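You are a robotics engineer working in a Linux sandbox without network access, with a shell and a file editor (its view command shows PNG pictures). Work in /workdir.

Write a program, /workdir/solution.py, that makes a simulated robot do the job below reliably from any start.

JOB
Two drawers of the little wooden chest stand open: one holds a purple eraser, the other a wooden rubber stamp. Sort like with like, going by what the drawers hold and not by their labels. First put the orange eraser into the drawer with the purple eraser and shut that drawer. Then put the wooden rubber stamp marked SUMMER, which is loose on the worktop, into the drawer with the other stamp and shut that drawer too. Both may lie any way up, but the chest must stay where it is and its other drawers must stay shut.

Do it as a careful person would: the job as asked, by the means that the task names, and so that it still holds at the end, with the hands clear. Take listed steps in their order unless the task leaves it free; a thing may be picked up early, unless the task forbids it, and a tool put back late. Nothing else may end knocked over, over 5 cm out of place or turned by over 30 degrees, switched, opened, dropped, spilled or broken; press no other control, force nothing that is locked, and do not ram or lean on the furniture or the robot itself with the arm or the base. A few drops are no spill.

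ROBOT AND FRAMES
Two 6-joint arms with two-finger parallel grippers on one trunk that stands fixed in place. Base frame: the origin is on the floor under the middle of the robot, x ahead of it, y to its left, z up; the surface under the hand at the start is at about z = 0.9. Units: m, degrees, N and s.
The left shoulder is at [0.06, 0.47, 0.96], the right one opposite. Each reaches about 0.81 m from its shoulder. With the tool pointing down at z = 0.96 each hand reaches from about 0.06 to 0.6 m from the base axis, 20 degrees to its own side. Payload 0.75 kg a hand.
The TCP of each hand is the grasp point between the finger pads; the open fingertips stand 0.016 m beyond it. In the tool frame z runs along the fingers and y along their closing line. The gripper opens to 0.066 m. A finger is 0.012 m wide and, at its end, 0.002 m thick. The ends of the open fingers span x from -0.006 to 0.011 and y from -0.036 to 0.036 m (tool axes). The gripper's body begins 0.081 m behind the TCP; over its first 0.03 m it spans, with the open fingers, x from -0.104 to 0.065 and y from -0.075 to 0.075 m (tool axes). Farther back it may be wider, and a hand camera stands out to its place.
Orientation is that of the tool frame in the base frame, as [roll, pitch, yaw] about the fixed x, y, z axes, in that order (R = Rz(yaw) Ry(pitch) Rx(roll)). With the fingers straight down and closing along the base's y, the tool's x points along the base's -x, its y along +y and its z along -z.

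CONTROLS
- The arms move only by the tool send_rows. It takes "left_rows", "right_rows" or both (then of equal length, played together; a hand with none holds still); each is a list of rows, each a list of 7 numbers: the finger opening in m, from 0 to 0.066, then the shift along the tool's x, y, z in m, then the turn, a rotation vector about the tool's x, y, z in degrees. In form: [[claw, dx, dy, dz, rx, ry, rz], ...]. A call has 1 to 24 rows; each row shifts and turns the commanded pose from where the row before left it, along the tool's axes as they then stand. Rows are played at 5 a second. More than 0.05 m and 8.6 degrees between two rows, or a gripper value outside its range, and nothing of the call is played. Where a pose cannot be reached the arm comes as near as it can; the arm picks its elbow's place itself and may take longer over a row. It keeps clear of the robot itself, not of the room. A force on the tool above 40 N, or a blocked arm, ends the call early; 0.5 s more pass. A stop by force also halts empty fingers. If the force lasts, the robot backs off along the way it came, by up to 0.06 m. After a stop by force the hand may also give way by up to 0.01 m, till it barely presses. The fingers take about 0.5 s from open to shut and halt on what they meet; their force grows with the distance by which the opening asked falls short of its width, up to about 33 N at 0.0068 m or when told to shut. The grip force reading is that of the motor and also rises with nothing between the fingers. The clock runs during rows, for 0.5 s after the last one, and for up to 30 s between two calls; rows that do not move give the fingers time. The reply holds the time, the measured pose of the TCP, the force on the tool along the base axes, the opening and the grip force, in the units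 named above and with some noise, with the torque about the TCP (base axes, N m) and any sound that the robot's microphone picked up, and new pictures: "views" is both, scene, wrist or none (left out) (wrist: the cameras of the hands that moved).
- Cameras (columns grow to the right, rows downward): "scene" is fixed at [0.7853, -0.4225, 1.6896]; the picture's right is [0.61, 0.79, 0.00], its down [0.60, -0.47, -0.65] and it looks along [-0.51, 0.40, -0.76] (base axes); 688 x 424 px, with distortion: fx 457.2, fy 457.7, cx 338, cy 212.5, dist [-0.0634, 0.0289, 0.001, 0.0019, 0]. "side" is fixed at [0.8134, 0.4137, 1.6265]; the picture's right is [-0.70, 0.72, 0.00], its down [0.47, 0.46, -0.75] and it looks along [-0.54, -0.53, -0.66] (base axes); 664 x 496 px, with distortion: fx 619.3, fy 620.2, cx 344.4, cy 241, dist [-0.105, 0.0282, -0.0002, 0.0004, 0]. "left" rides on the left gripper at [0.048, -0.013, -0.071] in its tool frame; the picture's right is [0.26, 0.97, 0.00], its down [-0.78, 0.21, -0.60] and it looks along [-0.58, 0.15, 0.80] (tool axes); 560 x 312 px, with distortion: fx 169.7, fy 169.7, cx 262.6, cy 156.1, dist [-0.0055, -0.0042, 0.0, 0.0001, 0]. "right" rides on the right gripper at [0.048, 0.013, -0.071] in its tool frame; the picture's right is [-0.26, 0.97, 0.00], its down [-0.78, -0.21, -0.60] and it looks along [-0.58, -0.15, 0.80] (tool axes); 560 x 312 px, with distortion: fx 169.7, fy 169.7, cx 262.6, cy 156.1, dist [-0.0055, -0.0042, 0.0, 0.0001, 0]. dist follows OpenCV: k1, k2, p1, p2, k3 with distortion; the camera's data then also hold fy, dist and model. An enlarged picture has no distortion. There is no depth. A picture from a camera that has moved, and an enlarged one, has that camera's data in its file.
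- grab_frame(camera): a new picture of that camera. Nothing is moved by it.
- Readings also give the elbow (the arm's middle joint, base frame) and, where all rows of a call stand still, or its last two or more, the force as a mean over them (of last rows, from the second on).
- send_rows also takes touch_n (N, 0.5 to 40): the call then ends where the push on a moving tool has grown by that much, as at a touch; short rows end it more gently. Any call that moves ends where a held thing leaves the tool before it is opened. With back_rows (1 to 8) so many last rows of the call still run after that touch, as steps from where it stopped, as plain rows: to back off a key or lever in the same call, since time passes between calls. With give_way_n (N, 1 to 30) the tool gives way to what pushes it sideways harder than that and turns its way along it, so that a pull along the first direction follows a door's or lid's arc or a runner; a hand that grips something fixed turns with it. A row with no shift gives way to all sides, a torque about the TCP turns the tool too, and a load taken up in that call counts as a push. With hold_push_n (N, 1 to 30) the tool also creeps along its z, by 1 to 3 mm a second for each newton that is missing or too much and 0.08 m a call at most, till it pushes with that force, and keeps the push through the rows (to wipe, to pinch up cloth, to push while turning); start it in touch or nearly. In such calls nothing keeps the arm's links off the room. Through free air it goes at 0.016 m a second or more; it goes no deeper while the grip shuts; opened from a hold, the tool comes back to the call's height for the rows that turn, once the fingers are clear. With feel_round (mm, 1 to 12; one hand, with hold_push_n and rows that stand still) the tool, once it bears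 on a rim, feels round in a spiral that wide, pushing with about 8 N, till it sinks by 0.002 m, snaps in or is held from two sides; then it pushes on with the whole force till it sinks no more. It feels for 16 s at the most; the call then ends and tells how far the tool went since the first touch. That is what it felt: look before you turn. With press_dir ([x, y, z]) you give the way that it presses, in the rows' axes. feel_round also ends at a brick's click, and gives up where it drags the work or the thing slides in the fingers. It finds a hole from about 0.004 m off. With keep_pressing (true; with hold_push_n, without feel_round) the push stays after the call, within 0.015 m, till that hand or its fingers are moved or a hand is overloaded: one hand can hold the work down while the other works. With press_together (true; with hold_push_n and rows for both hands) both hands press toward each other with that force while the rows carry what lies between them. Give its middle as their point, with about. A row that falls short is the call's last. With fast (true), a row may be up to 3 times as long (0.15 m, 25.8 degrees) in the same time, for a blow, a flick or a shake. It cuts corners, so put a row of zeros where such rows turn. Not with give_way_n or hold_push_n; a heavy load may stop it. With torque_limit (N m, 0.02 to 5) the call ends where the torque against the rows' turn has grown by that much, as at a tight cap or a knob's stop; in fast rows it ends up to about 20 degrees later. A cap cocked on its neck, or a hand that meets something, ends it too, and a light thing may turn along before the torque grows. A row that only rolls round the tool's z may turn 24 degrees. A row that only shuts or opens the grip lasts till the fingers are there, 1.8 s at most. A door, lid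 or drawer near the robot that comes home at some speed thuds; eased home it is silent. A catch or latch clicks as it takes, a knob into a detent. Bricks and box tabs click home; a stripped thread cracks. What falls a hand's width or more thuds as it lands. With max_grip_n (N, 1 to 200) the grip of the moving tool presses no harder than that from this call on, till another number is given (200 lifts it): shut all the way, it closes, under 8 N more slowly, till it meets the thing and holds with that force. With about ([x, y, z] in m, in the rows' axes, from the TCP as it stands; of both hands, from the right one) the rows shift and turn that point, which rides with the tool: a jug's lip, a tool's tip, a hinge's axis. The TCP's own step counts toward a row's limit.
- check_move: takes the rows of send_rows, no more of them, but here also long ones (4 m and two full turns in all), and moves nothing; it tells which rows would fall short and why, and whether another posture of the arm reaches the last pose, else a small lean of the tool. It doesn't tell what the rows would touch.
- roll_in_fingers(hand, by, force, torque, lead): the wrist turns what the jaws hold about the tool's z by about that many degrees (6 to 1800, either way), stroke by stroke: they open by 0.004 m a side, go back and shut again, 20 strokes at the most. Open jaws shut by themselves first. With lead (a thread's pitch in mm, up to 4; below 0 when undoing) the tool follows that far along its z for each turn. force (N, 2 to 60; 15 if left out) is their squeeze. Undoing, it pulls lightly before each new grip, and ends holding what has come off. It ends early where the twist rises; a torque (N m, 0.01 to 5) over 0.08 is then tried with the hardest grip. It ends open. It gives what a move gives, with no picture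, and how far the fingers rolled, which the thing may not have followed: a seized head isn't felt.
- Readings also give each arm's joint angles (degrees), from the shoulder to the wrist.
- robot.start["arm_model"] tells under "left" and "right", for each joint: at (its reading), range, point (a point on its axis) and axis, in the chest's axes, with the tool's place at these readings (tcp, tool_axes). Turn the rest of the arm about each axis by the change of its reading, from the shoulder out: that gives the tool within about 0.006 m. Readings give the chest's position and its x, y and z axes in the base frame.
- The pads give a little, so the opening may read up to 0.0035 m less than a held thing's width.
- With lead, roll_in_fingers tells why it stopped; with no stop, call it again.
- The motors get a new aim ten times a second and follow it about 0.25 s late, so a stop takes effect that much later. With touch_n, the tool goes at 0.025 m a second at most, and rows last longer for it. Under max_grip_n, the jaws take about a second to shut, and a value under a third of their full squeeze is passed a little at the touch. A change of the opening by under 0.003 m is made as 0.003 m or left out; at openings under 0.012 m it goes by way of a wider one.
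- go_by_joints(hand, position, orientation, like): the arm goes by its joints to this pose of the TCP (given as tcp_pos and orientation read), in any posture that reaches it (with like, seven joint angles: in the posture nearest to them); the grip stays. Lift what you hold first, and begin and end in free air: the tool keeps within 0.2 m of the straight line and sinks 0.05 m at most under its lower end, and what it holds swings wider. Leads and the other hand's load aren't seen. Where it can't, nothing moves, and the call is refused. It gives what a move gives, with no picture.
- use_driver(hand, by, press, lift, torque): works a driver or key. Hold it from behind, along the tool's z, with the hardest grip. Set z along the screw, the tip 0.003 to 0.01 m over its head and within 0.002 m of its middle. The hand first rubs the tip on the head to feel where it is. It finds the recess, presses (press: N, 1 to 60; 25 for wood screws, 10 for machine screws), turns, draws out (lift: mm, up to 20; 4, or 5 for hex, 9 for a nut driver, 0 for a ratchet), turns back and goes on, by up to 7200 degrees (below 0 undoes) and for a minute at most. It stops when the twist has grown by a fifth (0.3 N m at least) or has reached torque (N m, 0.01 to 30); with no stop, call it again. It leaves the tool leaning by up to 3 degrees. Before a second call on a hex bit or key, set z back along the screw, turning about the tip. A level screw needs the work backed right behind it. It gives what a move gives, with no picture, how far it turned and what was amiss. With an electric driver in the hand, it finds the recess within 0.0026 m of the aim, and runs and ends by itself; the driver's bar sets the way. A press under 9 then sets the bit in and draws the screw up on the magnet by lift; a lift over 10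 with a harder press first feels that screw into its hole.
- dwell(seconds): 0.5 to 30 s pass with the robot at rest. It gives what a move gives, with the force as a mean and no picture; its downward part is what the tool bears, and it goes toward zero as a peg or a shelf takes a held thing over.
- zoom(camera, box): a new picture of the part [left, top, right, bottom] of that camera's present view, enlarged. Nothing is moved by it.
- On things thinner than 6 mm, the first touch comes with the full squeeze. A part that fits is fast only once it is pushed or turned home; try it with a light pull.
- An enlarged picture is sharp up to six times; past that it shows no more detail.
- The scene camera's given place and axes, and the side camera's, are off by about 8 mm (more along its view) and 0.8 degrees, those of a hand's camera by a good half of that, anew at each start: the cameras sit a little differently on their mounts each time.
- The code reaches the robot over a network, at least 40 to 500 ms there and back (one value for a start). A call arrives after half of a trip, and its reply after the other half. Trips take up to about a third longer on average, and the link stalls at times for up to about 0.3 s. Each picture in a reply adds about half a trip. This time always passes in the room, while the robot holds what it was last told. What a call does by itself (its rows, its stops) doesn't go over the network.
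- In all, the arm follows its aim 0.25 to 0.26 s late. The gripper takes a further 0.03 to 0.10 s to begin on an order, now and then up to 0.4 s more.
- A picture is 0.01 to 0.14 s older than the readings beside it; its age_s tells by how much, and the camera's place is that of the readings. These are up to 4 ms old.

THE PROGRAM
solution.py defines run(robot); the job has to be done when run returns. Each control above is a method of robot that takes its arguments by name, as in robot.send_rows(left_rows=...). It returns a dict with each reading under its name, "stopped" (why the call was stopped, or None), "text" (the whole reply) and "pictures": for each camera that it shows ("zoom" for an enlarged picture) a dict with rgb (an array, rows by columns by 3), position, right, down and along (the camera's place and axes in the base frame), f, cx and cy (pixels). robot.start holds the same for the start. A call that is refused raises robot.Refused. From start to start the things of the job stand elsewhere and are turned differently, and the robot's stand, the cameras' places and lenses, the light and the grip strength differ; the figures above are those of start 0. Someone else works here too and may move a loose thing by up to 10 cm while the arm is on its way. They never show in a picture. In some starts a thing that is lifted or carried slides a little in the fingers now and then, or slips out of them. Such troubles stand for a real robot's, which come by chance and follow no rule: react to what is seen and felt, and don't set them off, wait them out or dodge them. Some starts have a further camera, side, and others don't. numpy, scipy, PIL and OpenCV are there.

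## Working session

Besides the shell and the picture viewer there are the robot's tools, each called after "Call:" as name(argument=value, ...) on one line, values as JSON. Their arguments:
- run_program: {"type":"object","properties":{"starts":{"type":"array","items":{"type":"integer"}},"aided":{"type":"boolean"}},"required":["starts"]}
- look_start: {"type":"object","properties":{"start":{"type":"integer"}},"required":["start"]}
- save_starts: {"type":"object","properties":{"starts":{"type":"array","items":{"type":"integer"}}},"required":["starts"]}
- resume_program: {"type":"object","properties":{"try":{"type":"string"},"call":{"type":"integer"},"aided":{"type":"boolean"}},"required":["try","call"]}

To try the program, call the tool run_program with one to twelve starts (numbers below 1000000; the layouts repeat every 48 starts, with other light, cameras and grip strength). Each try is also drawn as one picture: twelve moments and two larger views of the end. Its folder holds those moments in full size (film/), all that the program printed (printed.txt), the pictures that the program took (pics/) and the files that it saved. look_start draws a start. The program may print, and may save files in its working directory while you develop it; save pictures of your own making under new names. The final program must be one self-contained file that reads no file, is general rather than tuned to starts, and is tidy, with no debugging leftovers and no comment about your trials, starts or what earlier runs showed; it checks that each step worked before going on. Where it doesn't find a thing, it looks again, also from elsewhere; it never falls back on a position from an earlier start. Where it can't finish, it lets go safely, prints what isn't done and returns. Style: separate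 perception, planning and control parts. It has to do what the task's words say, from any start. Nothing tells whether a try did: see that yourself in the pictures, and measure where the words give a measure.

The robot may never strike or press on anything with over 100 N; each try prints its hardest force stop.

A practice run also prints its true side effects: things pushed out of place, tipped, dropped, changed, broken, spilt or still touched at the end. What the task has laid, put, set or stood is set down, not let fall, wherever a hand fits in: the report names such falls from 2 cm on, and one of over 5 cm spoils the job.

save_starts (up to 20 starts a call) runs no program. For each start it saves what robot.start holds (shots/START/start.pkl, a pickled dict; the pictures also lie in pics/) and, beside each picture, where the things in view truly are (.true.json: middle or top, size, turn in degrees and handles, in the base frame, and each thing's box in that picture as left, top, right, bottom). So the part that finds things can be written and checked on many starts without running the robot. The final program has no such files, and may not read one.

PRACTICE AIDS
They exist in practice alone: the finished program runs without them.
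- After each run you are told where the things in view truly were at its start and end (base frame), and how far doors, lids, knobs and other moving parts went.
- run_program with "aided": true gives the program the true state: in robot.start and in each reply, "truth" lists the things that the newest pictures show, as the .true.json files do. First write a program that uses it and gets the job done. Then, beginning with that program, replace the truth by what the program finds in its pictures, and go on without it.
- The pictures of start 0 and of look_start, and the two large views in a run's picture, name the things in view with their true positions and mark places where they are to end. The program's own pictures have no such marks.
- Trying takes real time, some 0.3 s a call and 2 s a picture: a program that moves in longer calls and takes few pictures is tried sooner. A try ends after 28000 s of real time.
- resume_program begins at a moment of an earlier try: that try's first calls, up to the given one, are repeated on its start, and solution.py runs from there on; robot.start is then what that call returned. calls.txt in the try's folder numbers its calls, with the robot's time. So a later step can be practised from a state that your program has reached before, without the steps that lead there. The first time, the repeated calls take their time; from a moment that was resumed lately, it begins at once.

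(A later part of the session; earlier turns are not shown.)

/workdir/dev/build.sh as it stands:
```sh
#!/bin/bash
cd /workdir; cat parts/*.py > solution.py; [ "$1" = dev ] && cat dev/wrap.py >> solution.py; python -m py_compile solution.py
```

```bash
cd /workdir && cat parts/60_control.py; cat dev/wrap.py
```

```text
# =============================================================================
# Control
# =============================================================================

class Arm:
    """Moves one arm by its joints, making up for their friction."""

    ROW_SHIFT, ROW_TURN, ROWS = 0.045, 8 * DEG, 24
    TRIM = 0.8 * DEG
    COMPLIANCE = 2.6 * MM                              # up or sideways, for each newton and each metre of reach

    def __init__(self, robot, hand):
        self.robot, self.hand = robot, hand
        self.nominal = Kinematics(robot.start, hand)   # as the robot reckons
        self.kinematics = Kinematics(robot.start, hand)  # as the pictures show
        self.side = np.sign(self.nominal.shoulder[1])
        self.trim = np.zeros(6)                        # what the last short moves have added to the lag
        self.opening = Gripper.OPEN
        self.note(robot.start)
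        self.aim = self.joints

    def note(self, reply):
        self.reply, self.force = reply, np.array(reply[self.hand + "_force"])
        angles = Rotation.from_euler("xyz", reply[self.hand + "_orientation"], degrees=True)
        self.joints = self.nominal.inverse(pose(reply[self.hand + "_tcp_pos"], angles.as_matrix()))
        self.width = reply[self.hand + "_grip_width"]

    @property
    def tool(self):
        return self.kinematics.forward(self.joints)

    def lag(self, joints, sense):
        """Each joint's reading less its aim after moving this way: friction holds it back, weight pulls it down."""
        outward = self.nominal.forward(joints)[:2, 2] @ [np.cos(joints[0]), np.sin(joints[0])]
        weight = np.cos(joints[1]) + 0.91 * np.cos(joints[1] - joints[2]) + 0.22 * outward
        rising = [-0.14, -0.32 - 1.47 * weight, 0.04, -0.17, -0.17, -0.17]
        falling = [0.14, 0.57 - 0.56 * weight, 0.81, 0.17, 0.17, 0.17]
        return np.where(sense > 0, rising, falling) * DEG + self.trim

    def steps(self, start, end, shift_limit, turn_limit):
        """Equal steps of the joints from start to end, none longer than the limits."""
        poses = self.nominal.forward(np.linspace(start, end, 9))
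        longest = np.max([gap(a, b) for a, b in zip(poses, poses[1:])], axis=0) * 8
        swing = self.nominal.upper * np.abs(end - start)[:3].max()
        count = int(max(longest[0] / shift_limit, swing / shift_limit, longest[1] / turn_limit)) + 1
        return list(np.linspace(start, end, count + 1)[1:])

    def play(self, aims, rest):
        """Sends the rows that take the motors through these aims and then rest."""
        path = [self.aim]
        for aim in aims:
            path += self.steps(path[-1], aim, self.ROW_SHIFT, self.ROW_TURN)
        path += [path[-1]] * rest
        poses = self.nominal.forward(np.array(path))
        moves = inverse(poses[:-1]) @ poses[1:]
        rows = np.c_[np.full(len(moves), self.opening), moves[:, :3, 3], log_rotation(moves[:, :3, :3]) / DEG]
        for k in range(0, len(rows), self.ROWS):
            self.note(self.robot.send_rows(**{self.hand + "_rows": rows[k:k + self.ROWS].tolist()}))
            self.aim = path[min(k + self.ROWS, len(rows))]
            if self.reply["stopped"]:
                self.aim = self.joints - (self.lag(self.joints, 1) + self.lag(self.joints, -1)) / 2
                raise Setback(f"the {self.hand} arm {self.reply['stopped'].split(';')[0]}")
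            if np.abs(self.joints - self.aim).max() > 8 * DEG:
                raise Setback(f"the {self.hand} arm didn't follow")

    def reset_aim(self):
        """Makes the commanded pose known, by commanding the present one outright. Only in free air."""
        position, orientation = (self.reply[self.hand + name] for name in ("_tcp_pos", "_orientation"))
        self.aim = self.joints
        try:
            self.note(self.robot.go_by_joints(hand=self.hand, position=position, orientation=orientation))
        except self.robot.Refused as refusal:
            print(f"The {self.hand} arm keeps its aim: {refusal}")

    def follow(self, path, step=0.03):
        """Goes through these joint positions in rows of this length, leading each joint by its lag."""
        at, aims, sense = self.joints, [self.aim], np.zeros(6)
        self.trim *= np.exp(-gap(self.nominal.forward(at), self.nominal.forward(path[-1]))[0] / 0.04)
        for goal in path:
            moving = np.abs(goal - at) > 0.06 * DEG
            sense = np.where(moving, np.sign(goal - at), sense)
            slack = np.abs(at - self.lag(at, sense) - aims[-1])[moving].max(initial=0)
            for joints in [at] * bool(slack > 0.5 * DEG) + self.steps(at, goal, step, step / 0.03 * 7 * DEG):
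                aims.append(np.where(moving, joints - self.lag(joints, sense), aims[-1]))
            at = np.where(moving, goal, at)
        self.play(aims[1:], 1)
        error = (self.joints - self.aim - self.lag(self.joints, sense)) * (sense != 0)
        self.trim = np.clip(self.trim + 0.7 * error, -self.TRIM, self.TRIM)

    def line(self, tool, step=0.01):
        """Goes to a pose in a straight line."""
        start = self.tool
        count = int(gap(start, tool)[0] / 0.012) + 1
        joints = self.kinematics.inverse(np.array([blend(start, tool, (k + 1) / count) for k in range(count)]))
        if self.kinematics.room(joints).min() < -6:
            raise Setback(f"the {self.hand} arm can't reach")
        self.follow(joints, step)
        if self.miss(tool) > 9 * MM:
            raise Setback(f"something holds the {self.hand} hand back")

    def push(self, start, end, force, step):
        """Goes from one pose to another while bearing on something with about this force."""
        reach = (end[:3, 3] - self.nominal.shoulder) * [1, 1, 0]
        give = pose(self.COMPLIANCE * np.linalg.norm(reach) * (force - unit(reach) * (unit(reach) @ force)))
        first, last = (self.kinematics.inverse(give @ tool) for tool in (start, end))
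        self.trim = np.zeros(6)
        first, last = (joints - self.lag(joints, last - first) for joints in (first, last))
        self.play(self.steps(self.aim, first, 3 * step, 2 * DEG) + self.steps(first, last, step, 2 * DEG), 2)

    def miss(self, tool):
        """How far the fingertips are from where this pose has them, with height counting less."""
        error = carry(self.tool, Gripper.TIP[None]) - carry(tool, Gripper.TIP[None])
        return np.linalg.norm(error * [1, 1, 0.6])

    def settle(self, tool, within):
        for _ in range(5):
            if self.miss(tool) < within:
                break
            self.line(tool)

    def grip(self, opening):
        self.opening = opening
        self.play([], 4)




# ---- dev wrapper ----
import pickle, time, sys, traceback, builtins
np.set_printoptions(suppress=True,linewidth=200,precision=1)
_LOG=open('log.txt','w')
def _p(*a):builtins.print(*a,file=_LOG,flush=True)
def print(*a):
    _p('>>',*a);builtins.print(*a)
class _Rec:
    def __init__(s,r):s.r=r;s.start=r.start;s.Refused=r.Refused;s.log=[];s.truth={};s.note(r.start)
    def note(s,x):
        for t in x.get('truth') or []:
            n=t['name']
            if n=='eraser':
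                if 'purple' not in s.truth and t['centre'][2]>.95 and len(s.log)<25:s.truth['purple']=t
                p=s.truth.get('purple')
                if p and abs(t['centre'][1]-p['centre'][1])<.004 and abs(t['centre'][2]-.964)<.002 and abs(abs(t['yaw'])-90)<8 and t['centre'][0]>p['centre'][0]-.006:n='purple'
            s.truth[n]=t
    def __getattr__(s,n):
        def f(**k):
            try:x=getattr(s.r,n)(**k)
            except s.Refused as e:
                s.log.append((n,k,str(e)));_p('   REFUSED',n,e);raise
            s.log.append((n,k,x));s.note(x)
            if n=='send_rows':
                if x['stopped']:_p('   STOP call',len(s.log),x['stopped'],x['left_force'],x['right_force'])
                snd=[l for l in x['text'].split('\n') if any(w in l for w in('sound','heard','reach','short','thud','click'))]
                if snd:_p('   TEXT',len(s.log),snd)
            return x
        return f
_N=[0];_TN={'orange eraser':'eraser','purple eraser':'purple','SUMMER stamp':'summer stamp','other stamp':'school stamp'}
def _terr(thing,frame):
    t=_R.truth.get(_TN[thing.name]);c=_R.truth.get('trim chest')
    if t is None or c is None or frame is None or _J[0].chest is None:return ''
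    C=pose(c['centre'])@turn('z',c['yaw']+90)@shift(-.055,0,-.052);f=C@inverse(_J[0].chest.frame)@frame
    return f" ERR {(f[:3,3]-t['centre'])*1000} yaw{(heading(f)-t['yaw']+90)%180-90:.0f} T({t['tilt']})"
def _draw(ft,fit,name):
    v=ft.view;im=v.rgb[...,::-1].astype(np.uint8).copy();im[v.blocked>0]=im[v.blocked>0]//2+np.array([40,0,0],np.uint8)
    P,N,K=ft.samples(fit.frame)
    if len(P):
        U=v.pixels(carry(fit.frame,P));o,s=ft.edges_near(U,N,K,2)
        for u,a,b in zip(U,o,s):cv2.circle(im,tuple(int(x) for x in np.rint(u)),1,(0,200,0) if b and abs(a)<1 else (0,0,255),-1)
    cv2.imwrite(f'{name}.jpg',im)
_fits=[]
_ob=Fitter.best
def _best(self,*a):
    f=_ob(self,*a);_fits.append((self,f));return f
Fitter.best=_best
def _fmt(x):
    if isinstance(x,Chest):return f'chest {_fmt(x.frame)} out {np.array(x.out)*1000}'
    if isinstance(x,Fit):return f'fit {x.share:.2f}/{x.count:.0f}'
    if isinstance(x,np.ndarray) and x.shape==(4,4):return f'{x[:3,3]*1000} rpy{Rotation.from_matrix(x[:3,:3]).as_euler("xyz",degrees=True).round()}'
    if isinstance(x,dict):return str({getattr(k,"name",k):_fmt(v) for k,v in x.items()})
    if isinstance(x,tuple):return ' '.join(_fmt(v) for v in x)
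    if isinstance(x,(Arm,Camera,Thing)):return getattr(x,'hand',None) or x.name
    if isinstance(x,np.ndarray):return str(np.where(np.abs(x)<.1,x*1000,x))
    if isinstance(x,float):return f'{x:.4f}'
    return str(x) if isinstance(x,(int,bool,np.bool_,np.integer,str,type(None))) else ''
def _perc(name):
    g=globals()[name]
    def f(*a,**k):
        n=len(_fits);cam=a[0] if isinstance(a[0],Camera) else None;tip=lambda:cam.frame@(inverse(cam.mount)@pose(Gripper.TIP) if hasattr(cam,'mount') else np.eye(4));b=tip() if cam else None
        r=g(*a,**k);s='';e=''
        if len(_fits)>n:
            ft,fit=max(_fits[n:],key=lambda p:p[1].merit);_N[0]+=1;tag=f'f{_N[0]:03d}_{name}';_draw(ft,fit,tag)
            s=f'f{_N[0]} mk {fit.marks:.2f} sh {fit.share:.2f} n {fit.count:.0f} su {fit.surprise:.1f}';del _fits[n:];c=tip() if cam else None
            if cam and name!='find_held':s+=f' corr {(c-b)[:3,3]*1000} {gap(b,c)[1]/DEG:.1f}'
        if name=='follow_chest':e=' '+_fmt(a[2].frame)
        if name=='find_thing':e=_terr(a[2],r)
        if name in('find_in_drawer','find_tumbled'):e=_terr(a[1],r)
        if name=='find_tumbled':pickle.dump(dict(views=[(dict(rgb=v.rgb.astype(np.uint8),f=v.f,cx=v.centre[0]+.5,cy=v.centre[1]+.5),v.frame,v.blocked) for v in a[0]],thing=a[1].name,chest=(a[2].frame,a[2].out),column=a[3],others=[(t.name,F) for t,F in a[4]],truth=dict(_R.truth)),open(f'tumbled_{len(_R.log)}.pkl','wb'))
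        if name=='find_again':e=_terr(a[1],r)
        if name=='find_held' and r is not None:e=_terr(a[2],cam.arm.tool@r)
        if name=='drawer_out':e=' T'+str([round(t['now']*1000) for n,t in sorted(((n,t) for n,t in _R.truth.items() if 'now' in t and t['centre'][2]>.95),key=lambda p:p[1]['centre'][1])])+' chest'+str(_R.truth.get('trim chest',{}).get('centre'))
        _p(f'  [{len(_R.log)}] {name} {cam.name if cam else ""} {s} ->',_fmt(r)+e);return r
    globals()[name]=f
for _n in('find_chest','register','find_thing','find_again','find_in_drawer','find_tumbled','find_held','drawer_out','follow_chest'):_perc(_n)
def _step(cls,name,show=False):
    if not hasattr(cls,name):return
    g=getattr(cls,name)
    def f(self,*a,**k):
        if not show:_p(f'[{len(_R.log)}] {name}',' '.join(_fmt(x) for x in a))
        r=g(self,*a,**k)
        if show:_p(f'[{len(_R.log)}] {name} ->',_fmt(r))
        return r
    setattr(cls,name,f)
for _n in('inspect','glance','locate','lower','pick','set_down','put_in','let_go','look_after_release','drag','search_drawer','shut'):_step(Job,_n)
_step(Job,'plan_pick',True);_step(HandCamera,'find_mount',True)
def _plan(name):
    g=globals()[name]
    def f(*a,**k):
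        r=g(*a,**k);_p(f'  {name} {r[0]:.1f}',_fmt(r[1]));return r
    globals()[name]=f
for _n in('plan_stowing','plan_release','plan_staging','plan_push','plan_drag'):_plan(_n)
_ol=Arm.line
def _line(self,tool,*a,**k):
    _ol(self,tool,*a,**k);_p(f'    [{len(_R.log)}] line e{(carry(self.tool,Gripper.TIP[None])-carry(tool,Gripper.TIP[None]))[0]*1000} F{np.round(self.reply[self.hand+"_force"])} w{self.width*1000:.1f} b{self.joints[2]/DEG:.0f}')
Arm.line=_line
def _tr():
    c=_R.truth.get('trim chest')
    if c is None:return ''
    d=[round(t['now']*1000,1) for n,t in sorted(((n,t) for n,t in _R.truth.items() if 'now' in t and t['centre'][2]>.94),key=lambda p:p[1]['centre'][1])]
    return f"T{d[:2]} ch{np.array(c['centre'])*1000} y{c['yaw']:.0f} t{c['tilt']}"
_op=Arm.push
def _push(self,a,b,F,st):
    _op(self,a,b,F,st);_p(f'    [{len(_R.log)}] push',_tr(),'ff',F,'e',(self.tool-b)[:3,3]*1000,'F',np.array(self.reply[self.hand+'_force']),f'w{self.width*1000:.1f}')
Arm.push=_push
_opers=Job.persist
def _pers(self,*a):
    try:return _opers(self,*a)
    except Exception:_p(traceback.format_exc());raise
Job.persist=_pers
_J=[None];_oi=Job.__init__
def _init(self,r):_J[0]=self;_oi(self,r)
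Job.__init__=_init
_run=run
_COV=set();_M=sys.monitoring;_M.use_tool_id(1,'c')
def _ln(code,n):
    if code.co_filename.endswith('solution.py'):_COV.add(n)
    return _M.DISABLE
_M.register_callback(1,_M.events.LINE,_ln);_M.set_events(1,_M.events.LINE)
def run(robot):
    global _R
    _R=_Rec(robot);t=time.process_time()
    try:_run(_R)
    except Exception:_p(traceback.format_exc());raise
    finally:
        pickle.dump(_COV,open('cov.pkl','wb'));pickle.dump((robot.start,_R.log),open('rec.pkl','wb'));print('cpu',round(time.process_time()-t),'calls',len(_R.log))
```

```bash
cd /workdir && cat dev/summ2.py; ls runs | tail -30 | tr '\n' ' '; d=$(ls -d runs/026_* | head -1); grep -n -A28 "take_knob" $d/log.txt | cut -c1-220 | head -80
```

```text
# summary of dev runs: dev/summ2.py 024
import glob,sys,re
for f in sorted(glob.glob(f'/workdir/runs/{sys.argv[1]}_start*/log.txt')):
    L=open(f).read().split('\n');print('==',f.split('/')[-2])
    for i,l in enumerate(L):
        if re.search(r'Trying|Giving|Traceback|TEXT|REFUSED|keeps its|parked',l):print('  ',i+1,l.strip()[:150])
    print('   picks',sum('] pick ' in l for l in L),'rel',[l.split()[1] for l in L if 'plan_release' in l],'last',[l[l.index('T['):l.index(' ff')] for l in L if 'push T' in l][-1:])
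024_start254 024_start257 024_start268 024_start269 024_start275 024_start276 024_start281 025_start290 025_start303 025_start317 025_start320 025_start331 025_start333 026_start290 026_start292 026_start294 026_start295 026_start297 026_start299 027_start304 027_start306 028_start308 029_start308 029_start310 030_start336 030_start355 030_start379 030_start399 030_start413 030_start446 
```

```bash
cd /workdir && for d in runs/026_start29[0245]; do echo "== $d"; grep -E "\] shut|push T|drawer_out|plan_push" $d/log.txt | cut -c1-170 | sed 's/  */ /g'; done
```

```text
== runs/026_start290
 [12] drawer_out -> 0.0750 T[75, 75, 0] chest[0.6, 0.0, 0.952]
 [12] drawer_out -> 0.0750 T[75, 75, 0] chest[0.6, 0.0, 0.952]
 [12] drawer_out -> 0.0003 T[75, 75, 0] chest[0.6, 0.0, 0.952]
[62] shut 0
 [65] drawer_out -> 0.0750 T[75, 75, 0] chest[0.6, 0.0, 0.952]
 plan_push -5.6 [-24.1 -74.1 73.3] rpy[ -98. 35. -104.]
 plan_push 6.7 [-19.2 -82.5 80.1] rpy[152. 41. 161.]
 [71] push T[56.6, 75.0] ch[602. 1. 952.] y-90 t0 ff [ 3.5 -0. -5.7] e [-0.2 0.6 -0.1] F [-13.1 -10. 4.8] w13.0
 [73] push T[34.3, 75.0] ch[602. 1. 952.] y-90 t0 ff [ 3.5 -0. -7.2] e [ 1.4 -0.6 -0.1] F [-7.3 -4.8 9.1] w13.0
 [75] push T[14.1, 75.0] ch[602. 1. 952.] y-90 t0 ff [ 3.5 -0. -10.7] e [ 1.7 -0.6 -0.3] F [-12.8 -9.3 8.8] w13.0
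 [77] push T[7.0, 75.0] ch[602. 1. 952.] y-90 t0 ff [ 3.5 -0. -12. ] e [ 1.4 -0.9 -0.4] F [-13.2 -8.1 9.2] w13.0
 [79] push T[-0.0, 75.0] ch[603. 2. 952.] y-90 t0 ff [ 3.5 -0. -12. ] e [ 1.6 -0.5 -0.1] F [-16.6 -12.8 8.4] w13.0
 [81] push T[0.0, 75.0] ch[603. 1. 952.] y-90 t0 ff [ 2.7 -0. 0. ] e [ 0.3 -1.3 0.4] F [-11.7 -11.1 -2.5] w13.0
 [86] drawer_out -> 0 T[0, 75, 0] chest[0.603, 0.001, 0.952]
[137] shut 1
 [140] drawer_out -> 0.0753 T[0, 75, 0] chest[0.603, 0.001, 0.952]
 plan_push 6.7 [-21.4 6.2 76.7] rpy[-120. 38. -133.]
 plan_push 6.7 [-21.4 -5.4 77.4] rpy[126. 43. 137.]
 [147] push T[0.0, 57.3] ch[604. 2. 952.] y-91 t0 ff [ 3.5 -0. -5.7] e [-0.6 1.5 -0.4] F [-13.5 -11.9 4.1] w13.0
 [149] push T[0.0, 33.9] ch[604. 2. 952.] y-91 t0 ff [ 3.5 -0.1 -7.2] e [ 1.7 -0.4 -0.5] F [-10.1 -7.6 6.5] w13.0
 [151] push T[0.0, 13.5] ch[604. 2. 952.] y-91 t0 ff [ 3.5 -0.1 -10.8] e [ 2.4 -0.6 -0.8] F [-12.9 -11.6 8.2] w13.0
 [153] push T[0.0, 6.8] ch[604. 2. 952.] y-91 t0 ff [ 3.5 -0.1 -12. ] e [ 2.2 -0.8 -0.6] F [-13.4 -11.8 8. ] w13.0
 [155] push T[0.0, 0.6] ch[605. 2. 952.] y-91 t0 ff [ 3.5 -0.1 -12. ] e [ 1.5 -0.9 -0.8] F [-12.2 -10.1 10.1] w13.0
 [157] push T[0.0, -0.0] ch[605. 2. 952.] y-91 t0 ff [ 3.5 -0.1 -12. ] e [ 0.5 -0.9 -0.6] F [-14.8 -12.8 9.4] w13.0
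 [159] push T[0.0, -0.0] ch[606. 3. 952.] y-91 t0 ff [ 3.5 -0.1 -12. ] e [ 0.3 -0.1 -0.8] F [-15.3 -11.9 9.9] w13.0
 [161] push T[0.0, 0.0] ch[606. 3. 952.] y-91 t0 ff [ 2.7 -0.1 0. ] e [ 0.4 -0.8 0. ] F [ -9.5 -12.2 0.1] w13.0
 [166] drawer_out -> 0 T[0, 0, 0] chest[0.606, 0.003, 0.952]
== runs/026_start292
 [12] drawer_out -> 0.0750 T[75, 75, 0] chest[0.6, 0.05, 0.952]
 [12] drawer_out -> 0.0750 T[75, 75, 0] chest[0.6, 0.05, 0.952]
 [12] drawer_out -> 0.0003 T[75, 75, 0] chest[0.6, 0.05, 0.952]
[96] shut 0
 [99] drawer_out -> 0.0745 T[75, 75, 0] chest[0.6, 0.05, 0.952]
 plan_push -0.0 [-23.8 -78.2 76.1] rpy[-162. 75. -162.]
 plan_push 6.7 [-21.4 -83.9 77.6] rpy[128. 44. 138.]
 [105] push T[58.3, 75.0] ch[602. 51. 952.] y-90 t0 ff [ 3.5 -0. -5.7] e [-1. 1.5 -0.4] F [-14. -12.6 6.7] w13.1
 [107] push T[34.4, 75.0] ch[603. 51. 952.] y-90 t0 ff [ 3.5 -0. -7.1] e [ 0.8 0.8 -0.8] F [-13.5 -14.6 7.6] w13.1
 [109] push T[16.3, 75.0] ch[603. 51. 952.] y-90 t0 ff [ 3.5 -0. -10.7] e [-1. 0.9 -1. ] F [-11.4 -12. 10.1] w13.1
 [111] push T[4.9, 75.0] ch[603. 51. 952.] y-90 t0 ff [ 3.5 -0. -12. ] e [ 0.5 1.1 -1.3] F [-13.5 -12.1 9.5] w13.1
 [113] push T[-0.0, 75.0] ch[605. 52. 952.] y-90 t0 ff [ 3.5 -0. -12. ] e [ 1.5 2. -1.3] F [-14. -12.1 10.4] w13.1
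 [115] push T[-0.0, 75.0] ch[605. 53. 952.] y-90 t0 ff [ 2.7 -0. 0. ] e [-0.2 1.2 -1.3] F [-5.2 -6. 0.9] w13.1
 [120] drawer_out -> 0 T[0, 75, 0] chest[0.605, 0.053, 0.952]
[162] shut 1
 [165] drawer_out -> 0.0710 T[0, 75, 0] chest[0.605, 0.053, 0.952]
 plan_push 6.7 [-21.4 5. 77.7] rpy[-130. 45. -139.]
 plan_push 6.2 [-21.5 -6.4 76.4] rpy[117. 37. 131.]
 [172] push T[0.0, 53.9] ch[605. 52. 952.] y-89 t0 ff [ 3.5 0.1 -6. ] e [ 1.9 -1.1 -0.1] F [-12.1 10.9 3.9] w13.1
 [174] push T[0.0, 32.1] ch[605. 52. 952.] y-89 t0 ff [ 3.5 0.1 -8. ] e [ 3.3 -0.8 0.1] F [-11.7 10.4 7.5] w13.1
 [176] push T[0.0, 11.8] ch[605. 52. 952.] y-89 t0 ff [ 3.5 0.1 -12. ] e [ 3.6 -1.2 0. ] F [-11.8 9.3 10.6] w13.1
 [178] push T[0.0, 2.7] ch[605. 52. 952.] y-89 t0 ff [ 3.5 0.1 -12. ] e [ 3.6 -1.6 -0.1] F [-11.3 8.1 11. ] w13.1
 [180] push T[0.0, 1.4] ch[605. 52. 952.] y-89 t0 ff [ 3.5 0.1 -12. ] e [ 3.5 -1.5 -0.2] F [-8. 5.9 9.5] w13.1
 [182] push T[0.0, 1.2] ch[606. 52. 952.] y-89 t0 ff [2.7 0.1 0. ] e [ 3. -1.8 -0.2] F [-5.9 6.2 2.5] w13.1
 [187] drawer_out -> 0.0008 T[0, 1, 0] chest[0.606, 0.052, 0.952]
== runs/026_start294
 [12] drawer_out -> 0.0753 T[75, 75, 0] chest[0.6, -0.05, 0.952]
 [12] drawer_out -> 0.0750 T[75, 75, 0] chest[0.6, -0.05, 0.952]
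 [12] drawer_out -> 0 T[75, 75, 0] chest[0.6, -0.05, 0.952]
[52] shut 0
 [55] drawer_out -> 0.0748 T[75, 75, 0] chest[0.6, -0.05, 0.952]
 plan_push -9.2 [-25.3 -77.1 70.8] rpy[101. -24. 64.]
 plan_push 6.7 [-19.2 -82.3 80.2] rpy[153. 42. 162.]
 [62] push T[56.4, 75.0] ch[601. -49. 952.] y-90 t0 ff [ 3.5 -0.1 -5.7] e [-0. 1. -1.] F [-13.1 -8.3 5. ] w12.8
 [64] push T[34.8, 75.0] ch[601. -49. 952.] y-90 t0 ff [ 3.5 -0.1 -7.2] e [ 0. 0.8 -1.4] F [-13.7 -9.1 4.7] w12.8
 [66] push T[11.8, 75.0] ch[601. -49. 952.] y-90 t0 ff [ 3.5 -0.1 -10.4] e [ 2.6 1.1 -1.8] F [-6.9 -3.7 9.2] w12.8
 [68] push T[6.6, 75.0] ch[602. -49. 952.] y-90 t0 ff [ 3.5 -0.1 -12. ] e [ 1.4 1.1 -2. ] F [-13.7 -10.1 8.4] w12.8
 [70] push T[-0.0, 75.0] ch[602. -49. 952.] y-90 t0 ff [ 3.5 -0.1 -12. ] e [ 0.2 1.8 -2.4] F [-18. -11.2 9.2] w12.8
 [72] push T[0.0, 75.0] ch[602. -49. 952.] y-90 t0 ff [ 2.7 -0. 0. ] e [ 0.8 0.8 -1.9] F [-10. -6.4 0.1] w12.8
 [77] drawer_out -> 0 T[0, 75, 0] chest[0.602, -0.049, 0.952]
[137] shut 1
 [141] drawer_out -> 0.0748 T[0, 75, 0] chest[0.602, -0.049, 0.952]
 plan_push 6.0 [-20.8 7.2 76.5] rpy[-118. 33. -134.]
 plan_push 6.7 [-21.4 -2.8 78.8] rpy[149. 54. 155.]
 [148] push T[0.0, 54.6] ch[603. -49. 952.] y-90 t0 ff [ 3.5 -0.1 -5.7] e [ 1.4 0.6 -0.4] F [-11.6 -12. 6.2] w13.1
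 [150] push T[0.0, 33.6] ch[603. -49. 952.] y-90 t0 ff [ 3.5 -0.1 -7.4] e [ 1.2 0.3 -1.2] F [-12.9 -11.9 5.6] w13.1
 [152] push T[0.0, 11.8] ch[603. -49. 952.] y-90 t0 ff [ 3.5 -0.1 -10.7] e [ 2.6 0.7 -1.7] F [-12.2 -11.2 8. ] w13.1
 [154] push T[0.0, 5.1] ch[603. -49. 952.] y-90 t0 ff [ 3.5 -0.1 -12. ] e [ 2.6 0.7 -1.7] F [-12.8 -11.4 9.8] w13.1
 [156] push T[0.0, -0.0] ch[603. -49. 952.] y-90 t0 ff [ 3.5 -0.1 -12. ] e [ 0.9 1. -2. ] F [-16.6 -14. 10.6] w13.1
 [158] push T[0.0, -0.0] ch[604. -48. 952.] y-90 t0 ff [ 2.7 -0.1 0. ] e [ 2. 0.9 -1.9] F [-7.9 -9.8 1.1] w13.1
 [163] drawer_out -> 0 T[0, 0, 0] chest[0.604, -0.048, 0.952]
== runs/026_start295
 [12] drawer_out -> 0.0750 T[75, 75, 0] chest[0.6, -0.05, 0.952]
 [12] drawer_out -> 0.0750 T[75, 75, 0] chest[0.6, -0.05, 0.952]
 [12] drawer_out -> 0.0003 T[75, 75, 0] chest[0.6, -0.05, 0.952]
[57] shut 0
 [60] drawer_out -> 0.0745 T[75, 75, 0] chest[0.6, -0.05, 0.952]
 plan_push -12.9 [-17.3 -69.1 76.7] rpy[-120. 19. -150.]
 plan_push 6.7 [-19.2 -82.1 80.2] rpy[154. 42. 162.]
 [66] push T[52.8, 75.0] ch[600. -50. 952.] y-90 t0 ff [ 3.5 0. -5.7] e [ 2.1 -0. -0.6] F [-12.6 -8.7 4.3] w13.2
 [68] push T[33.0, 75.0] ch[600. -50. 952.] y-90 t0 ff [ 3.5 0. -7.6] e [ 2.1 0.1 -0.3] F [-12.1 -8.1 6.7] w13.2
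 [70] push T[10.9, 75.0] ch[600. -50. 952.] y-90 t0 ff [ 3.5 0. -11. ] e [ 4.3 -0.3 -0.7] F [-11.6 -7.3 7.9] w13.2
 [72] push T[6.7, 75.0] ch[600. -50. 952.] y-90 t0 ff [ 3.5 0. -12. ] e [ 3.9 -0.3 -0.5] F [-11.4 -7.9 9.2] w13.2
 [74] push T[-0.0, 75.0] ch[600. -50. 952.] y-90 t0 ff [ 3.5 0. -12. ] e [ 3.6 -0.1 -0.6] F [-15.2 -13.4 9.3] w13.2
 [76] push T[0.7, 75.0] ch[600. -50. 952.] y-90 t0 ff [2.7 0. 0. ] e [ 2.3 -1. -0.2] F [-9.1 -7.1 -1.1] w13.2
 [81] drawer_out -> 0.0003 T[1, 75, 0] chest[0.6, -0.05, 0.952]
[136] shut 1
 [139] drawer_out -> 0.0748 T[1, 75, 0] chest[0.6, -0.05, 0.952]
 plan_push 6.3 [-21.3 6.7 76.5] rpy[-118. 36. -132.]
 plan_push 6.7 [-21.4 -2.8 78.8] rpy[149. 54. 155.]
 [145] push T[0.7, 57.4] ch[602. -50. 952.] y-90 t0 ff [ 3.5 0. -5.7] e [-0.6 1.4 -0.3] F [-13. -12. 4.6] w13.2
 [147] push T[0.7, 34.1] ch[602. -50. 952.] y-90 t0 ff [ 3.5 -0. -7.1] e [ 1. 0.1 -0.5] F [-11.9 -10.1 6.2] w13.2
 [149] push T[0.7, 13.5] ch[603. -50. 952.] y-90 t0 ff [ 3.5 -0. -10.6] e [ 1.5 0.3 -0.9] F [-12.7 -10.3 8. ] w13.2
 [151] push T[0.7, 5.2] ch[603. -50. 952.] y-90 t0 ff [ 3.5 -0. -12. ] e [ 2.3 0.3 -0.8] F [-13. -12.1 9.9] w13.2
 [153] push T[0.7, -0.0] ch[603. -49. 952.] y-90 t0 ff [ 3.5 -0. -12. ] e [ 1. 0.3 -1. ] F [-15.4 -13.3 9.9] w13.2
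 [155] push T[0.7, -0.0] ch[604. -49. 952.] y-91 t0 ff [ 3.5 -0. -12. ] e [ 0.9 1.2 -1. ] F [-16.3 -12.6 10.7] w13.2
 [157] push T[0.7, 0.0] ch[605. -48. 952.] y-91 t0 ff [ 2.7 -0. 0. ] e [ 0.8 0.5 -0.3] F [ -9.9 -11. -0.9] w13.2
 [162] drawer_out -> 0 T[1, 0, 0] chest[0.605, -0.048, 0.952]
```

```bash
cd /workdir && dev/build.sh dev; grep -n "def plan_push" -A32 parts/50_planning.py; grep -n "def follow_chest" -A28 parts/*.py | cut -d- -f3- | cut -c1-130
```

```text
345:def plan_push(kinematics, chest, column, opening):
346-    """The score and the pose, in the chest's frame, in which the fingers hold a drawer's knob once it is home."""
347-    head = (4 * MM - Chest.KNOB_LENGTH, Chest.COLUMNS[column], Chest.KNOB_Z)
348-    outs = np.linspace(0, chest.out[column], 3)
349-
350-    def tools(x):
351-        return pose(head) @ turn("x", x[:, 0]) @ turn("y", x[:, 1]) @ DOWN @ shift(z=4 * MM) @ pose(-Gripper.TIP)
352-
353-    def clear(home):
354-        rooms = [(Room(chest.with_out(column, out)), chest.frame @ shift(-out) @ home) for out in outs]
355-        return np.min([room.hand(stage, opening) for room, stage in rooms], 0)
356-
357-    def score(x):
358-        home, first = chest.frame @ tools(x), backed(chest.frame @ shift(-outs[-1]) @ tools(x), 0.04)
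359-        bend = kinematics.inverse(home)[:, 2] / DEG
360-        strains = 0.5 * (strain(kinematics, home) + strain(kinematics, first)) + 0.06 * shortfall(bend, 65)
361-        return where_reachable(strains, lambda t: np.minimum(clear(t), 7), tools(x)) - 0.02 * np.abs(x[:, 1] + 45)
362-
363-    value, x = maximise(score, [(-180, 180), (-170, -10)], 1000, 8)
364-    return value, tools(x[None])[0]
365-
366-
parts/40_search.py:266:def follow_chest(camera, view, chest, column):
    """Corrects the chest's place after a push on a drawer, without going by that drawer; tells whether it was found."""
    swept = shrunk(chest.with_out(column, chest.out[column] + Chest.KNOB_LENGTH).drawer_box(column), -2 * MM)
    body = chest.with_out(column, 0)
    found = register(camera, view, body, view.behind(chest.frame, [swept]), ((0, 0, 2), (4, 3, 0)))
    chest.frame = body.frame
    return found


def resident_guesses(thing, chest, column):
    """Guesses at a thing that lies across a drawer's floor, from front to back."""
    xs = np.arange(Chest.WALL - chest.out[column] + thing.half[1], 0.01, 0.014)
    headings = [90] if thing.symmetric else [90, -90]
    frames = chest.frame @ level_poses(xs, [Chest.COLUMNS[column]], Chest.FLOOR + thing.half[2], headings)
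    return [(frame, ((0.1, 0.1, 5), (7, 3, 0.3))) for frame in frames]


def release_guesses(thing, frame):
    """Guesses at a thing that was let go in this pose in a drawer: leaning on something, or flat on its floor."""
    guesses = []
    for way in turn("z", heading(frame) + np.array([0, 14, -14])):
        flat = shift(*frame[:2, 3], TABLE_Z + Chest.FLOOR) @ way
        guesses += [(flat @ thing.resting(rest), ((0.5, 0.5, 6), (5, 5, 0.4))) for rest in thing.rests]
    return guesses + [(shift(z=-sunk) @ frame, ((8, 8, 8), (4, 4, 3))) for sunk in (4 * MM, 9 * MM)]


def tumbled_poses(thing, chest, column):
    """Poses of a thing that has fallen into the middle of a drawer: every way round, flat, leaning or on end."""
    middle = chest.frame @ shift(-chest.out[column] / 2, Chest.COLUMNS[column], Chest.FLOOR)
```

Call:
run_program(starts=[446], aided=true)

```text
start 446: the program ran to its end; ended at 416 s after 185 calls; force stops 0; side effects: none; picture: runs/031_start446/film.png
truly, at the start (base frame, m): eraser middle [0.453, -0.156, 0.906], turned -24.0 degrees; inside of the tags drawer top [0.521, 0.071, 0.958], turned -90.0 degrees; tags drawer middle [0.518, 0.071, 0.97], slid to 0.075 (shut 0.0, open 0.075); summer stamp middle [0.434, 0.263, 0.913], turned -82.0 degrees; inside of the gems drawer top [0.521, 0.15, 0.958], turned -90.0 degrees; gems drawer middle [0.518, 0.15, 0.97], slid to 0.075 (shut 0.0, open 0.075); school stamp middle [0.54, 0.15, 0.971], turned -90.0 degrees; eraser middle [0.54, 0.072, 0.964], turned -90.0 degrees; buttons drawer middle [0.593, 0.229, 0.97], slid to 0.0 (shut 0.0, open 0.075); trim chest middle [0.6, 0.15, 0.952], turned -90.0 degrees; studs drawer middle [0.593, 0.229, 0.92], slid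 to 0.0 (shut 0.0, open 0.075); scraps drawer middle [0.593, 0.071, 0.92], slid to 0.0 (shut 0.0, open 0.075); foam square middle [0.545, 0.431, 0.901], turned -90.0 degrees; foam square middle [0.558, 0.419, 0.901], turned -90.0 degrees; foam square middle [0.558, 0.431, 0.901], turned -90.0 degrees; foam square middle [0.57, 0.419, 0.901], turned -90.0 degrees
truly, at the end (base frame, m): eraser middle [0.595, 0.063, 0.97], turned -39.0 degrees; inside of the tags drawer top [0.612, 0.068, 0.958], turned -85.0 degrees; tags drawer middle [0.61, 0.068, 0.97], slid to 0.0 (shut 0.0, open 0.075); summer stamp middle [0.59, 0.147, 0.971], turned -79.0 degrees; inside of the gems drawer top [0.606, 0.146, 0.958], turned -85.0 degrees; gems drawer middle [0.603, 0.146, 0.97], slid to 0.0 (shut 0.0, open 0.075); foam square middle [0.533, 0.469, 0.901], turned -90.0 degrees; foam square middle [0.545, 0.469, 0.901], turned -90.0 degrees; foam square middle [0.545, 0.481, 0.901], turned -90.0 degrees; foam square middle [0.545, 0.456, 0.901], turned -90.0 degrees; foam square middle [0.545, 0.493, 0.901], turned -90.0 degrees; foam square middle [0.545, 0.506, 0.901], turned -90.0 degrees; foam square middle [0.545, 0.431, 0.901], turned -90.0 degrees; foam square middle [0.558, 0.469, 0.901], turned -90.0 degrees; foam square middle [0.558, 0.481, 0.901], turned -90.0 degrees; foam square middle [0.558, 0.456, 0.901], turned -90.0 degrees
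truly, parts that move: tags drawer slides from 0 (shut) to 75 (open) mm: 75 at the start, -0 to 75 on the way, 0 at the end; gems drawer slides from 0 (shut) to 75 (open) mm: 75 at the start, -0 to 75 on the way, 0 at the end; buttons drawer slides from 0 (shut) to 75 (open) mm: 0 at the start, 0 to 0 on the way, 0 at the end; studs drawer slides from 0 (shut) to 75 (open) mm: 0 at the start, 0 to 0 on the way, 0 at the end; scraps drawer slides from 0 (shut) to 75 (open) mm: 0 at the start, 0 to 0 on the way, 0 at the end; spares drawer slides from 0 (shut) to 75 (open) mm: 0 at the start, 0 to 0 on the way, 0 at the end
Done: put the orange eraser with the purple eraser
Trying again: the chest slid with the drawer.
Done: shut the purple eraser's drawer
Done: put the SUMMER stamp with the other stamp
Done: shut the other stamp's drawer
cpu 92 calls 185
```

```bash
cd /workdir && for d in runs/031_start446; do echo "== $d"; grep -E "\] shut|push T|drawer_out|plan_push|follow_chest|Trying" $d/log.txt | cut -c1-170 | sed 's/  */ /g'; done; echo; for d in runs/024_start269; do echo "== $d"; grep -E "\] shut|push T|plan_push|Trying" $d/log.txt | cut -c1-170 | sed 's/  */ /g'; done; for f in runs/02[3-9]_*/log.txt; do echo $(basename $(dirname $f)) $(grep drawer_out $f | head -1 | grep -o "chest.*") $(grep drawer_out $f | tail -1 | grep -o "chest.*") $(grep "push T" $f | tail -1 | grep -o " y-[0-9]*"); done
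```

```text
== runs/031_start446
 [12] drawer_out -> 0.0750 T[75, 75, 0] chest[0.6, 0.15, 0.952]
 [12] drawer_out -> 0.0753 T[75, 75, 0] chest[0.6, 0.15, 0.952]
 [12] drawer_out -> 0.0003 T[75, 75, 0] chest[0.6, 0.15, 0.952]
[86] shut 0
 [88] follow_chest left -> True [545.8 147.4 900. ] rpy[0. 0. 0.]
 [89] follow_chest left -> True [545.9 147.5 900. ] rpy[0. 0. 0.]
 [89] drawer_out -> 0.0753 T[75, 75, 0] chest[0.6, 0.15, 0.952]
 plan_push 6.1 [-23.4 -84. 74.3] rpy[104. 37. 113.]
 plan_push 5.9 [-20.9 -85.9 76.3] rpy[117. 32. 133.]
 [95] push T[60.7, 75.0] ch[603. 150. 952.] y-89 t0 ff [ 3.5 0. -5.7] e [-0.6 -1.7 -0.1] F [-13.3 13.5 8.3] w12.8
 [96] follow_chest scene -> True [549.1 146.9 900. ] rpy[0. 0. 2.]
 [97] push T[43.3, 75.0] ch[607. 151. 952.] y-87 t0 ff [ 3.5 0.1 -6.8] e [-1.1 -2. -0. ] F [-14.2 15.5 8.7] w12.8
 [98] follow_chest scene -> True [552.5 146. 900. ] rpy[0. 0. 3.]
 [99] push T[24.7, 75.0] ch[610. 151. 952.] y-86 t0 ff [ 3.5 0.2 -8.9] e [-0.2 -1.9 -0.1] F [-14.4 14.4 8.4] w12.8
 [100] follow_chest scene -> True [555.4 145. 900. ] rpy[0. 0. 4.]
 [101] push T[24.5, 75.0] ch[603. 150. 952.] y-87 t0 ff [-2. -0.1 0. ] e [0.2 1.3 0.5] F [ 13.7 -17.1 -4.4] w12.8
>> Trying again: the chest slid with the drawer.
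[104] shut 0
 [106] follow_chest left -> True [553. 145.4 900. ] rpy[0. 0. 3.]
 [107] follow_chest left -> True [553. 145.5 900. ] rpy[0. 0. 3.]
 [107] drawer_out -> 0.0245 T[24, 75, 0] chest[0.603, 0.15, 0.952]
 plan_push 5.7 [-23.4 -84. 74.3] rpy[104. 37. 113.]
 plan_push 5.9 [-21.5 -85.5 76. ] rpy[114. 34. 129.]
 [113] push T[7.3, 75.0] ch[604. 149. 952.] y-87 t0 ff [ 3.5 0.2 -12. ] e [ 0.2 -0.7 -0.7] F [-14.9 15.2 11.5] w12.8
 [114] follow_chest scene -> True [553.5 144.7 900. ] rpy[0. 0. 3.]
 [115] push T[-0.0, 75.0] ch[604. 149. 952.] y-87 t0 ff [ 3.5 0.2 -12. ] e [-0.4 -0.3 -0.6] F [-16.7 15. 11.2] w12.8
 [116] follow_chest scene -> True [554.2 144.2 900. ] rpy[0. 0. 4.]
 [117] push T[-0.0, 75.0] ch[606. 148. 952.] y-86 t0 ff [ 3.5 0.2 -12. ] e [ 0.1 -1.4 -0.6] F [-16.4 17. 12. ] w12.8
 [118] follow_chest scene -> True [555.8 143. 900. ] rpy[0. 0. 4.]
 [119] push T[-0.0, 75.0] ch[608. 147. 952.] y-85 t0 ff [2.7 0.2 0. ] e [ 0.2 -1. -0. ] F [-15.3 18.2 2.2] w12.8
 [123] follow_chest left -> True [557.4 142.3 900. ] rpy[0. 0. 5.]
 [124] follow_chest left -> True [557.5 142.4 900. ] rpy[0. 0. 5.]
 [124] drawer_out -> 0 T[0, 75, 0] chest[0.608, 0.147, 0.952]
[158] shut 1
 [160] follow_chest left -> True [556.9 142.2 900. ] rpy[0. 0. 5.]
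 [161] follow_chest left -> True [557.3 142.3 900. ] rpy[0. 0. 5.]
 [161] drawer_out -> 0.0753 T[0, 75, 0] chest[0.608, 0.147, 0.952]
 plan_push 6.7 [-21.4 -2.7 78.8] rpy[150. 54. 155.]
 plan_push 3.5 [-20.5 -9.3 73.5] rpy[103. 16. 130.]
 [168] push T[0.0, 54.5] ch[608. 147. 952.] y-86 t0 ff [ 3.5 0.3 -5.7] e [ 1.1 -0.1 -0.5] F [-13.1 11.5 4.9] w13.0
 [169] follow_chest scene -> True [558.3 142. 900. ] rpy[0. 0. 5.]
 [170] push T[0.0, 33.5] ch[608. 147. 952.] y-86 t0 ff [ 3.5 0.3 -7.3] e [ 1.1 -0.2 -0.7] F [-12.9 10.9 7.8] w13.0
 [171] follow_chest scene -> True [558.7 141.9 900. ] rpy[0. 0. 5.]
 [172] push T[0.0, 13.0] ch[608. 147. 952.] y-85 t0 ff [ 3.5 0.3 -10.5] e [ 1.6 -0.1 -1.1] F [-12.2 10.2 9.4] w13.0
 [173] follow_chest scene -> True [559. 141.8 900. ] rpy[0. 0. 5.]
 [174] push T[0.0, 3.8] ch[608. 147. 952.] y-85 t0 ff [ 3.5 0.3 -12. ] e [ 2.3 0. -1.2] F [-13.1 10.8 9.6] w13.0
 [175] follow_chest scene -> True [559.3 141.7 900. ] rpy[0. 0. 5.]
 [176] push T[0.0, -0.0] ch[609. 147. 952.] y-85 t0 ff [ 3.5 0.3 -12. ] e [ 0.2 -0.5 -1. ] F [-17.4 12. 11.5] w13.0
 [177] follow_chest scene -> True [560.1 141.4 900. ] rpy[0. 0. 5.]
 [178] push T[0.0, 0.0] ch[610. 147. 952.] y-85 t0 ff [2.7 0.2 0. ] e [ 1.8 -0.3 -0.9] F [-8. 10.2 1. ] w13.0
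 [182] follow_chest left -> True [559.2 141.5 900. ] rpy[0. 0. 5.]
 [183] follow_chest left -> True [559.8 141.3 900. ] rpy[0. 0. 5.]
 [183] drawer_out -> 0.0000 T[0, 0, 0] chest[0.61, 0.147, 0.952]

== runs/024_start269
[71] shut 0 0
 plan_push 6.0 [-23.4 -84. 74.3] rpy[104. 37. 113.]
 plan_push 5.9 [-20.6 -86.1 76.6] rpy[118. 32. 135.]
 [81] push T[56.8, 75.0] ch[601. 150. 952.] y-89 t0 ff [ 3.5 0.1 -5.7] e [ 0.3 -0.9 -0.1] F [-12.8 15. 7.1] w13.0
 [83] push T[37.4, 75.0] ch[603. 150. 952.] y-89 t0 ff [ 3.5 0.1 -7.2] e [-0.6 -0.9 -0.2] F [-13.1 16.7 7.7] w13.0
 [85] push T[14.6, 75.0] ch[603. 150. 952.] y-89 t0 ff [ 3.5 0.1 -9.9] e [ 0.5 0. -0.3] F [-14.8 16.9 8.2] w13.0
 [87] push T[4.7, 75.0] ch[603. 150. 952.] y-89 t0 ff [ 3.5 0.1 -12. ] e [ 1.5 0.3 -0.6] F [-15.4 18.1 10.3] w13.0
 [89] push T[-0.0, 75.0] ch[603. 150. 952.] y-89 t0 ff [ 3.5 0.1 -12. ] e [-0.1 0.2 -0.5] F [-13.1 10.7 11.6] w13.0
 [91] push T[-0.0, 75.0] ch[603. 150. 952.] y-89 t0 ff [2.7 0.1 0. ] e [ 0.8 0.4 -0.5] F [-4.9 3.9 2.6] w13.0
[138] shut 0 1
 plan_push 6.7 [-21.4 1.3 79.1] rpy[-165. 57. -167.]
 plan_push 3.9 [-20. -9.7 73.5] rpy[103. 15. 132.]
 [149] push T[0.0, 55.7] ch[604. 150. 952.] y-89 t0 ff [ 3.5 0.1 -5.6] e [-0.7 -0.7 -0.7] F [-11.3 8.4 3.3] w13.0
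 [151] push T[0.0, 34.1] ch[604. 150. 952.] y-89 t0 ff [ 3.5 0.1 -7.2] e [ 0.3 -0.5 -1.4] F [-10.8 8.5 5.8] w13.0
 [153] push T[0.0, 13.3] ch[604. 150. 952.] y-89 t0 ff [ 3.5 0.1 -10.3] e [ 0.7 -0.4 -2.2] F [-10.9 7. 8.9] w13.0
 [155] push T[0.0, 3.3] ch[604. 150. 952.] y-89 t0 ff [ 3.5 0.1 -12. ] e [ 1.3 -0.6 -2.3] F [-11.5 8.9 8.7] w13.0
 [157] push T[0.0, -0.0] ch[606. 149. 952.] y-88 t0 ff [ 3.5 0.1 -12. ] e [-0.3 -1.6 -2.8] F [-16.9 12.3 10.2] w13.0
 [159] push T[0.0, -0.0] ch[610. 147. 952.] y-88 t0 ff [ 3.5 0.1 -12. ] e [-0.8 -2.5 -2.9] F [-17.1 10.7 9.5] w13.0
 [161] push T[0.0, -0.0] ch[617. 146. 952.] y-88 t0 ff [ 3.5 0.1 -12. ] e [-0.6 -3.2 -3.2] F [-18. 10.6 9.6] w13.0
 [163] push T[0.0, 14.8] ch[617. 146. 952.] y-88 t0 ff [-2. -0.1 0. ] e [-1.9 -1.5 -2.5] F [ 16.5 -14.5 -4.9] w13.0
>> Trying again: the chest slid with the drawer.
[166] shut 1 1
 plan_push 6.7 [-21.4 0.2 79.2] rpy[-178. 58. -178.]
 plan_push 3.2 [-20.3 -9.5 73.4] rpy[103. 15. 131.]
 [177] push T[0.0, 3.0] ch[617. 146. 952.] y-88 t0 ff [ 3.5 0.2 -12. ] e [ 2.3 -0.3 -0.5] F [-11.3 7.7 9.5] w13.0
 [179] push T[0.0, -0.0] ch[618. 145. 952.] y-88 t0 ff [ 3.5 0.2 -12. ] e [ 1.1 -1.2 -0.9] F [-17.1 12.9 10.4] w13.0
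 [181] push T[0.0, 0.2] ch[618. 145. 952.] y-88 t0 ff [2.7 0.2 0. ] e [ 1.4 -0.5 -0.9] F [-5.7 7.5 -0.1] w13.0
023_start204 chest[0.6, 0.0, 0.952] chest[0.604, 0.003, 0.952] y-91
023_start209 chest[0.65, -0.05, 0.952] chest[0.653, -0.055, 0.952] y-89
023_start211 chest[0.6, -0.1, 0.952] chest[0.602, -0.099, 0.952] y-91
024_start243 chest[0.65, 0.1, 0.952] chest[0.654, 0.099, 0.952] y-90
024_start254 chest[0.6, 0.15, 0.952] chest[0.602, 0.149, 0.952] y-89
024_start257 chest[0.65, -0.05, 0.952] chest[0.652, -0.05, 0.952] y-90
024_start268 chest[0.65, -0.05, 0.952] chest[0.652, -0.049, 0.952] y-91
024_start269 chest[0.6, 0.15, 0.952] chest[0.618, 0.145, 0.952] y-88
024_start275 chest[0.65, 0.1, 0.952] chest[0.653, 0.1, 0.952] y-90
024_start276 chest[0.65, -0.05, 0.952] chest[0.655, -0.048, 0.952] y-90
024_start281 chest[0.6, 0.15, 0.952] chest[0.602, 0.149, 0.952] y-89
025_start290 chest[0.6, 0.0, 0.952] chest[0.605, 0.002, 0.952] y-90
025_start303 chest[0.6, 0.55, 0.952] chest[0.605, 0.551, 0.952] y-90
025_start317 chest[0.6, 0.15, 0.952] chest[0.603, 0.149, 0.952] y-89
025_start320 chest[0.6, 0.15, 0.952] chest[0.607, 0.147, 0.952] y-88
025_start331 chest[0.65, -0.1, 0.952] chest[0.653, -0.1, 0.952] y-90
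025_start333 chest[0.6, -0.05, 0.952] chest[0.604, -0.049, 0.952] y-91
026_start290 chest[0.6, 0.0, 0.952] chest[0.606, 0.003, 0.952] y-91
026_start292 chest[0.6, 0.05, 0.952] chest[0.606, 0.052, 0.952] y-89
026_start294 chest[0.6, -0.05, 0.952] chest[0.604, -0.048, 0.952] y-90
026_start295 chest[0.6, -0.05, 0.952] chest[0.605, -0.048, 0.952] y-91
026_start297 chest[0.6, -0.05, 0.952] chest[0.607, -0.046, 0.952] y-90
026_start299 chest[0.6, 0.05, 0.952] chest[0.603, 0.052, 0.952] y-90
027_start304 chest[0.6, -0.1, 0.952] chest[0.602, -0.1, 0.952] y-90
027_start306 chest[0.6, -0.05, 0.952] chest[0.603, -0.049, 0.952] y-90
028_start308 chest[0.6, 0.05, 0.952] chest[0.6, 0.05, 0.952] y-90
029_start308 chest[0.6, 0.05, 0.952] chest[0.605, 0.05, 0.952] y-90
029_start310 chest[0.6, -0.05, 0.952] chest[0.602, -0.05, 0.952] y-89
```

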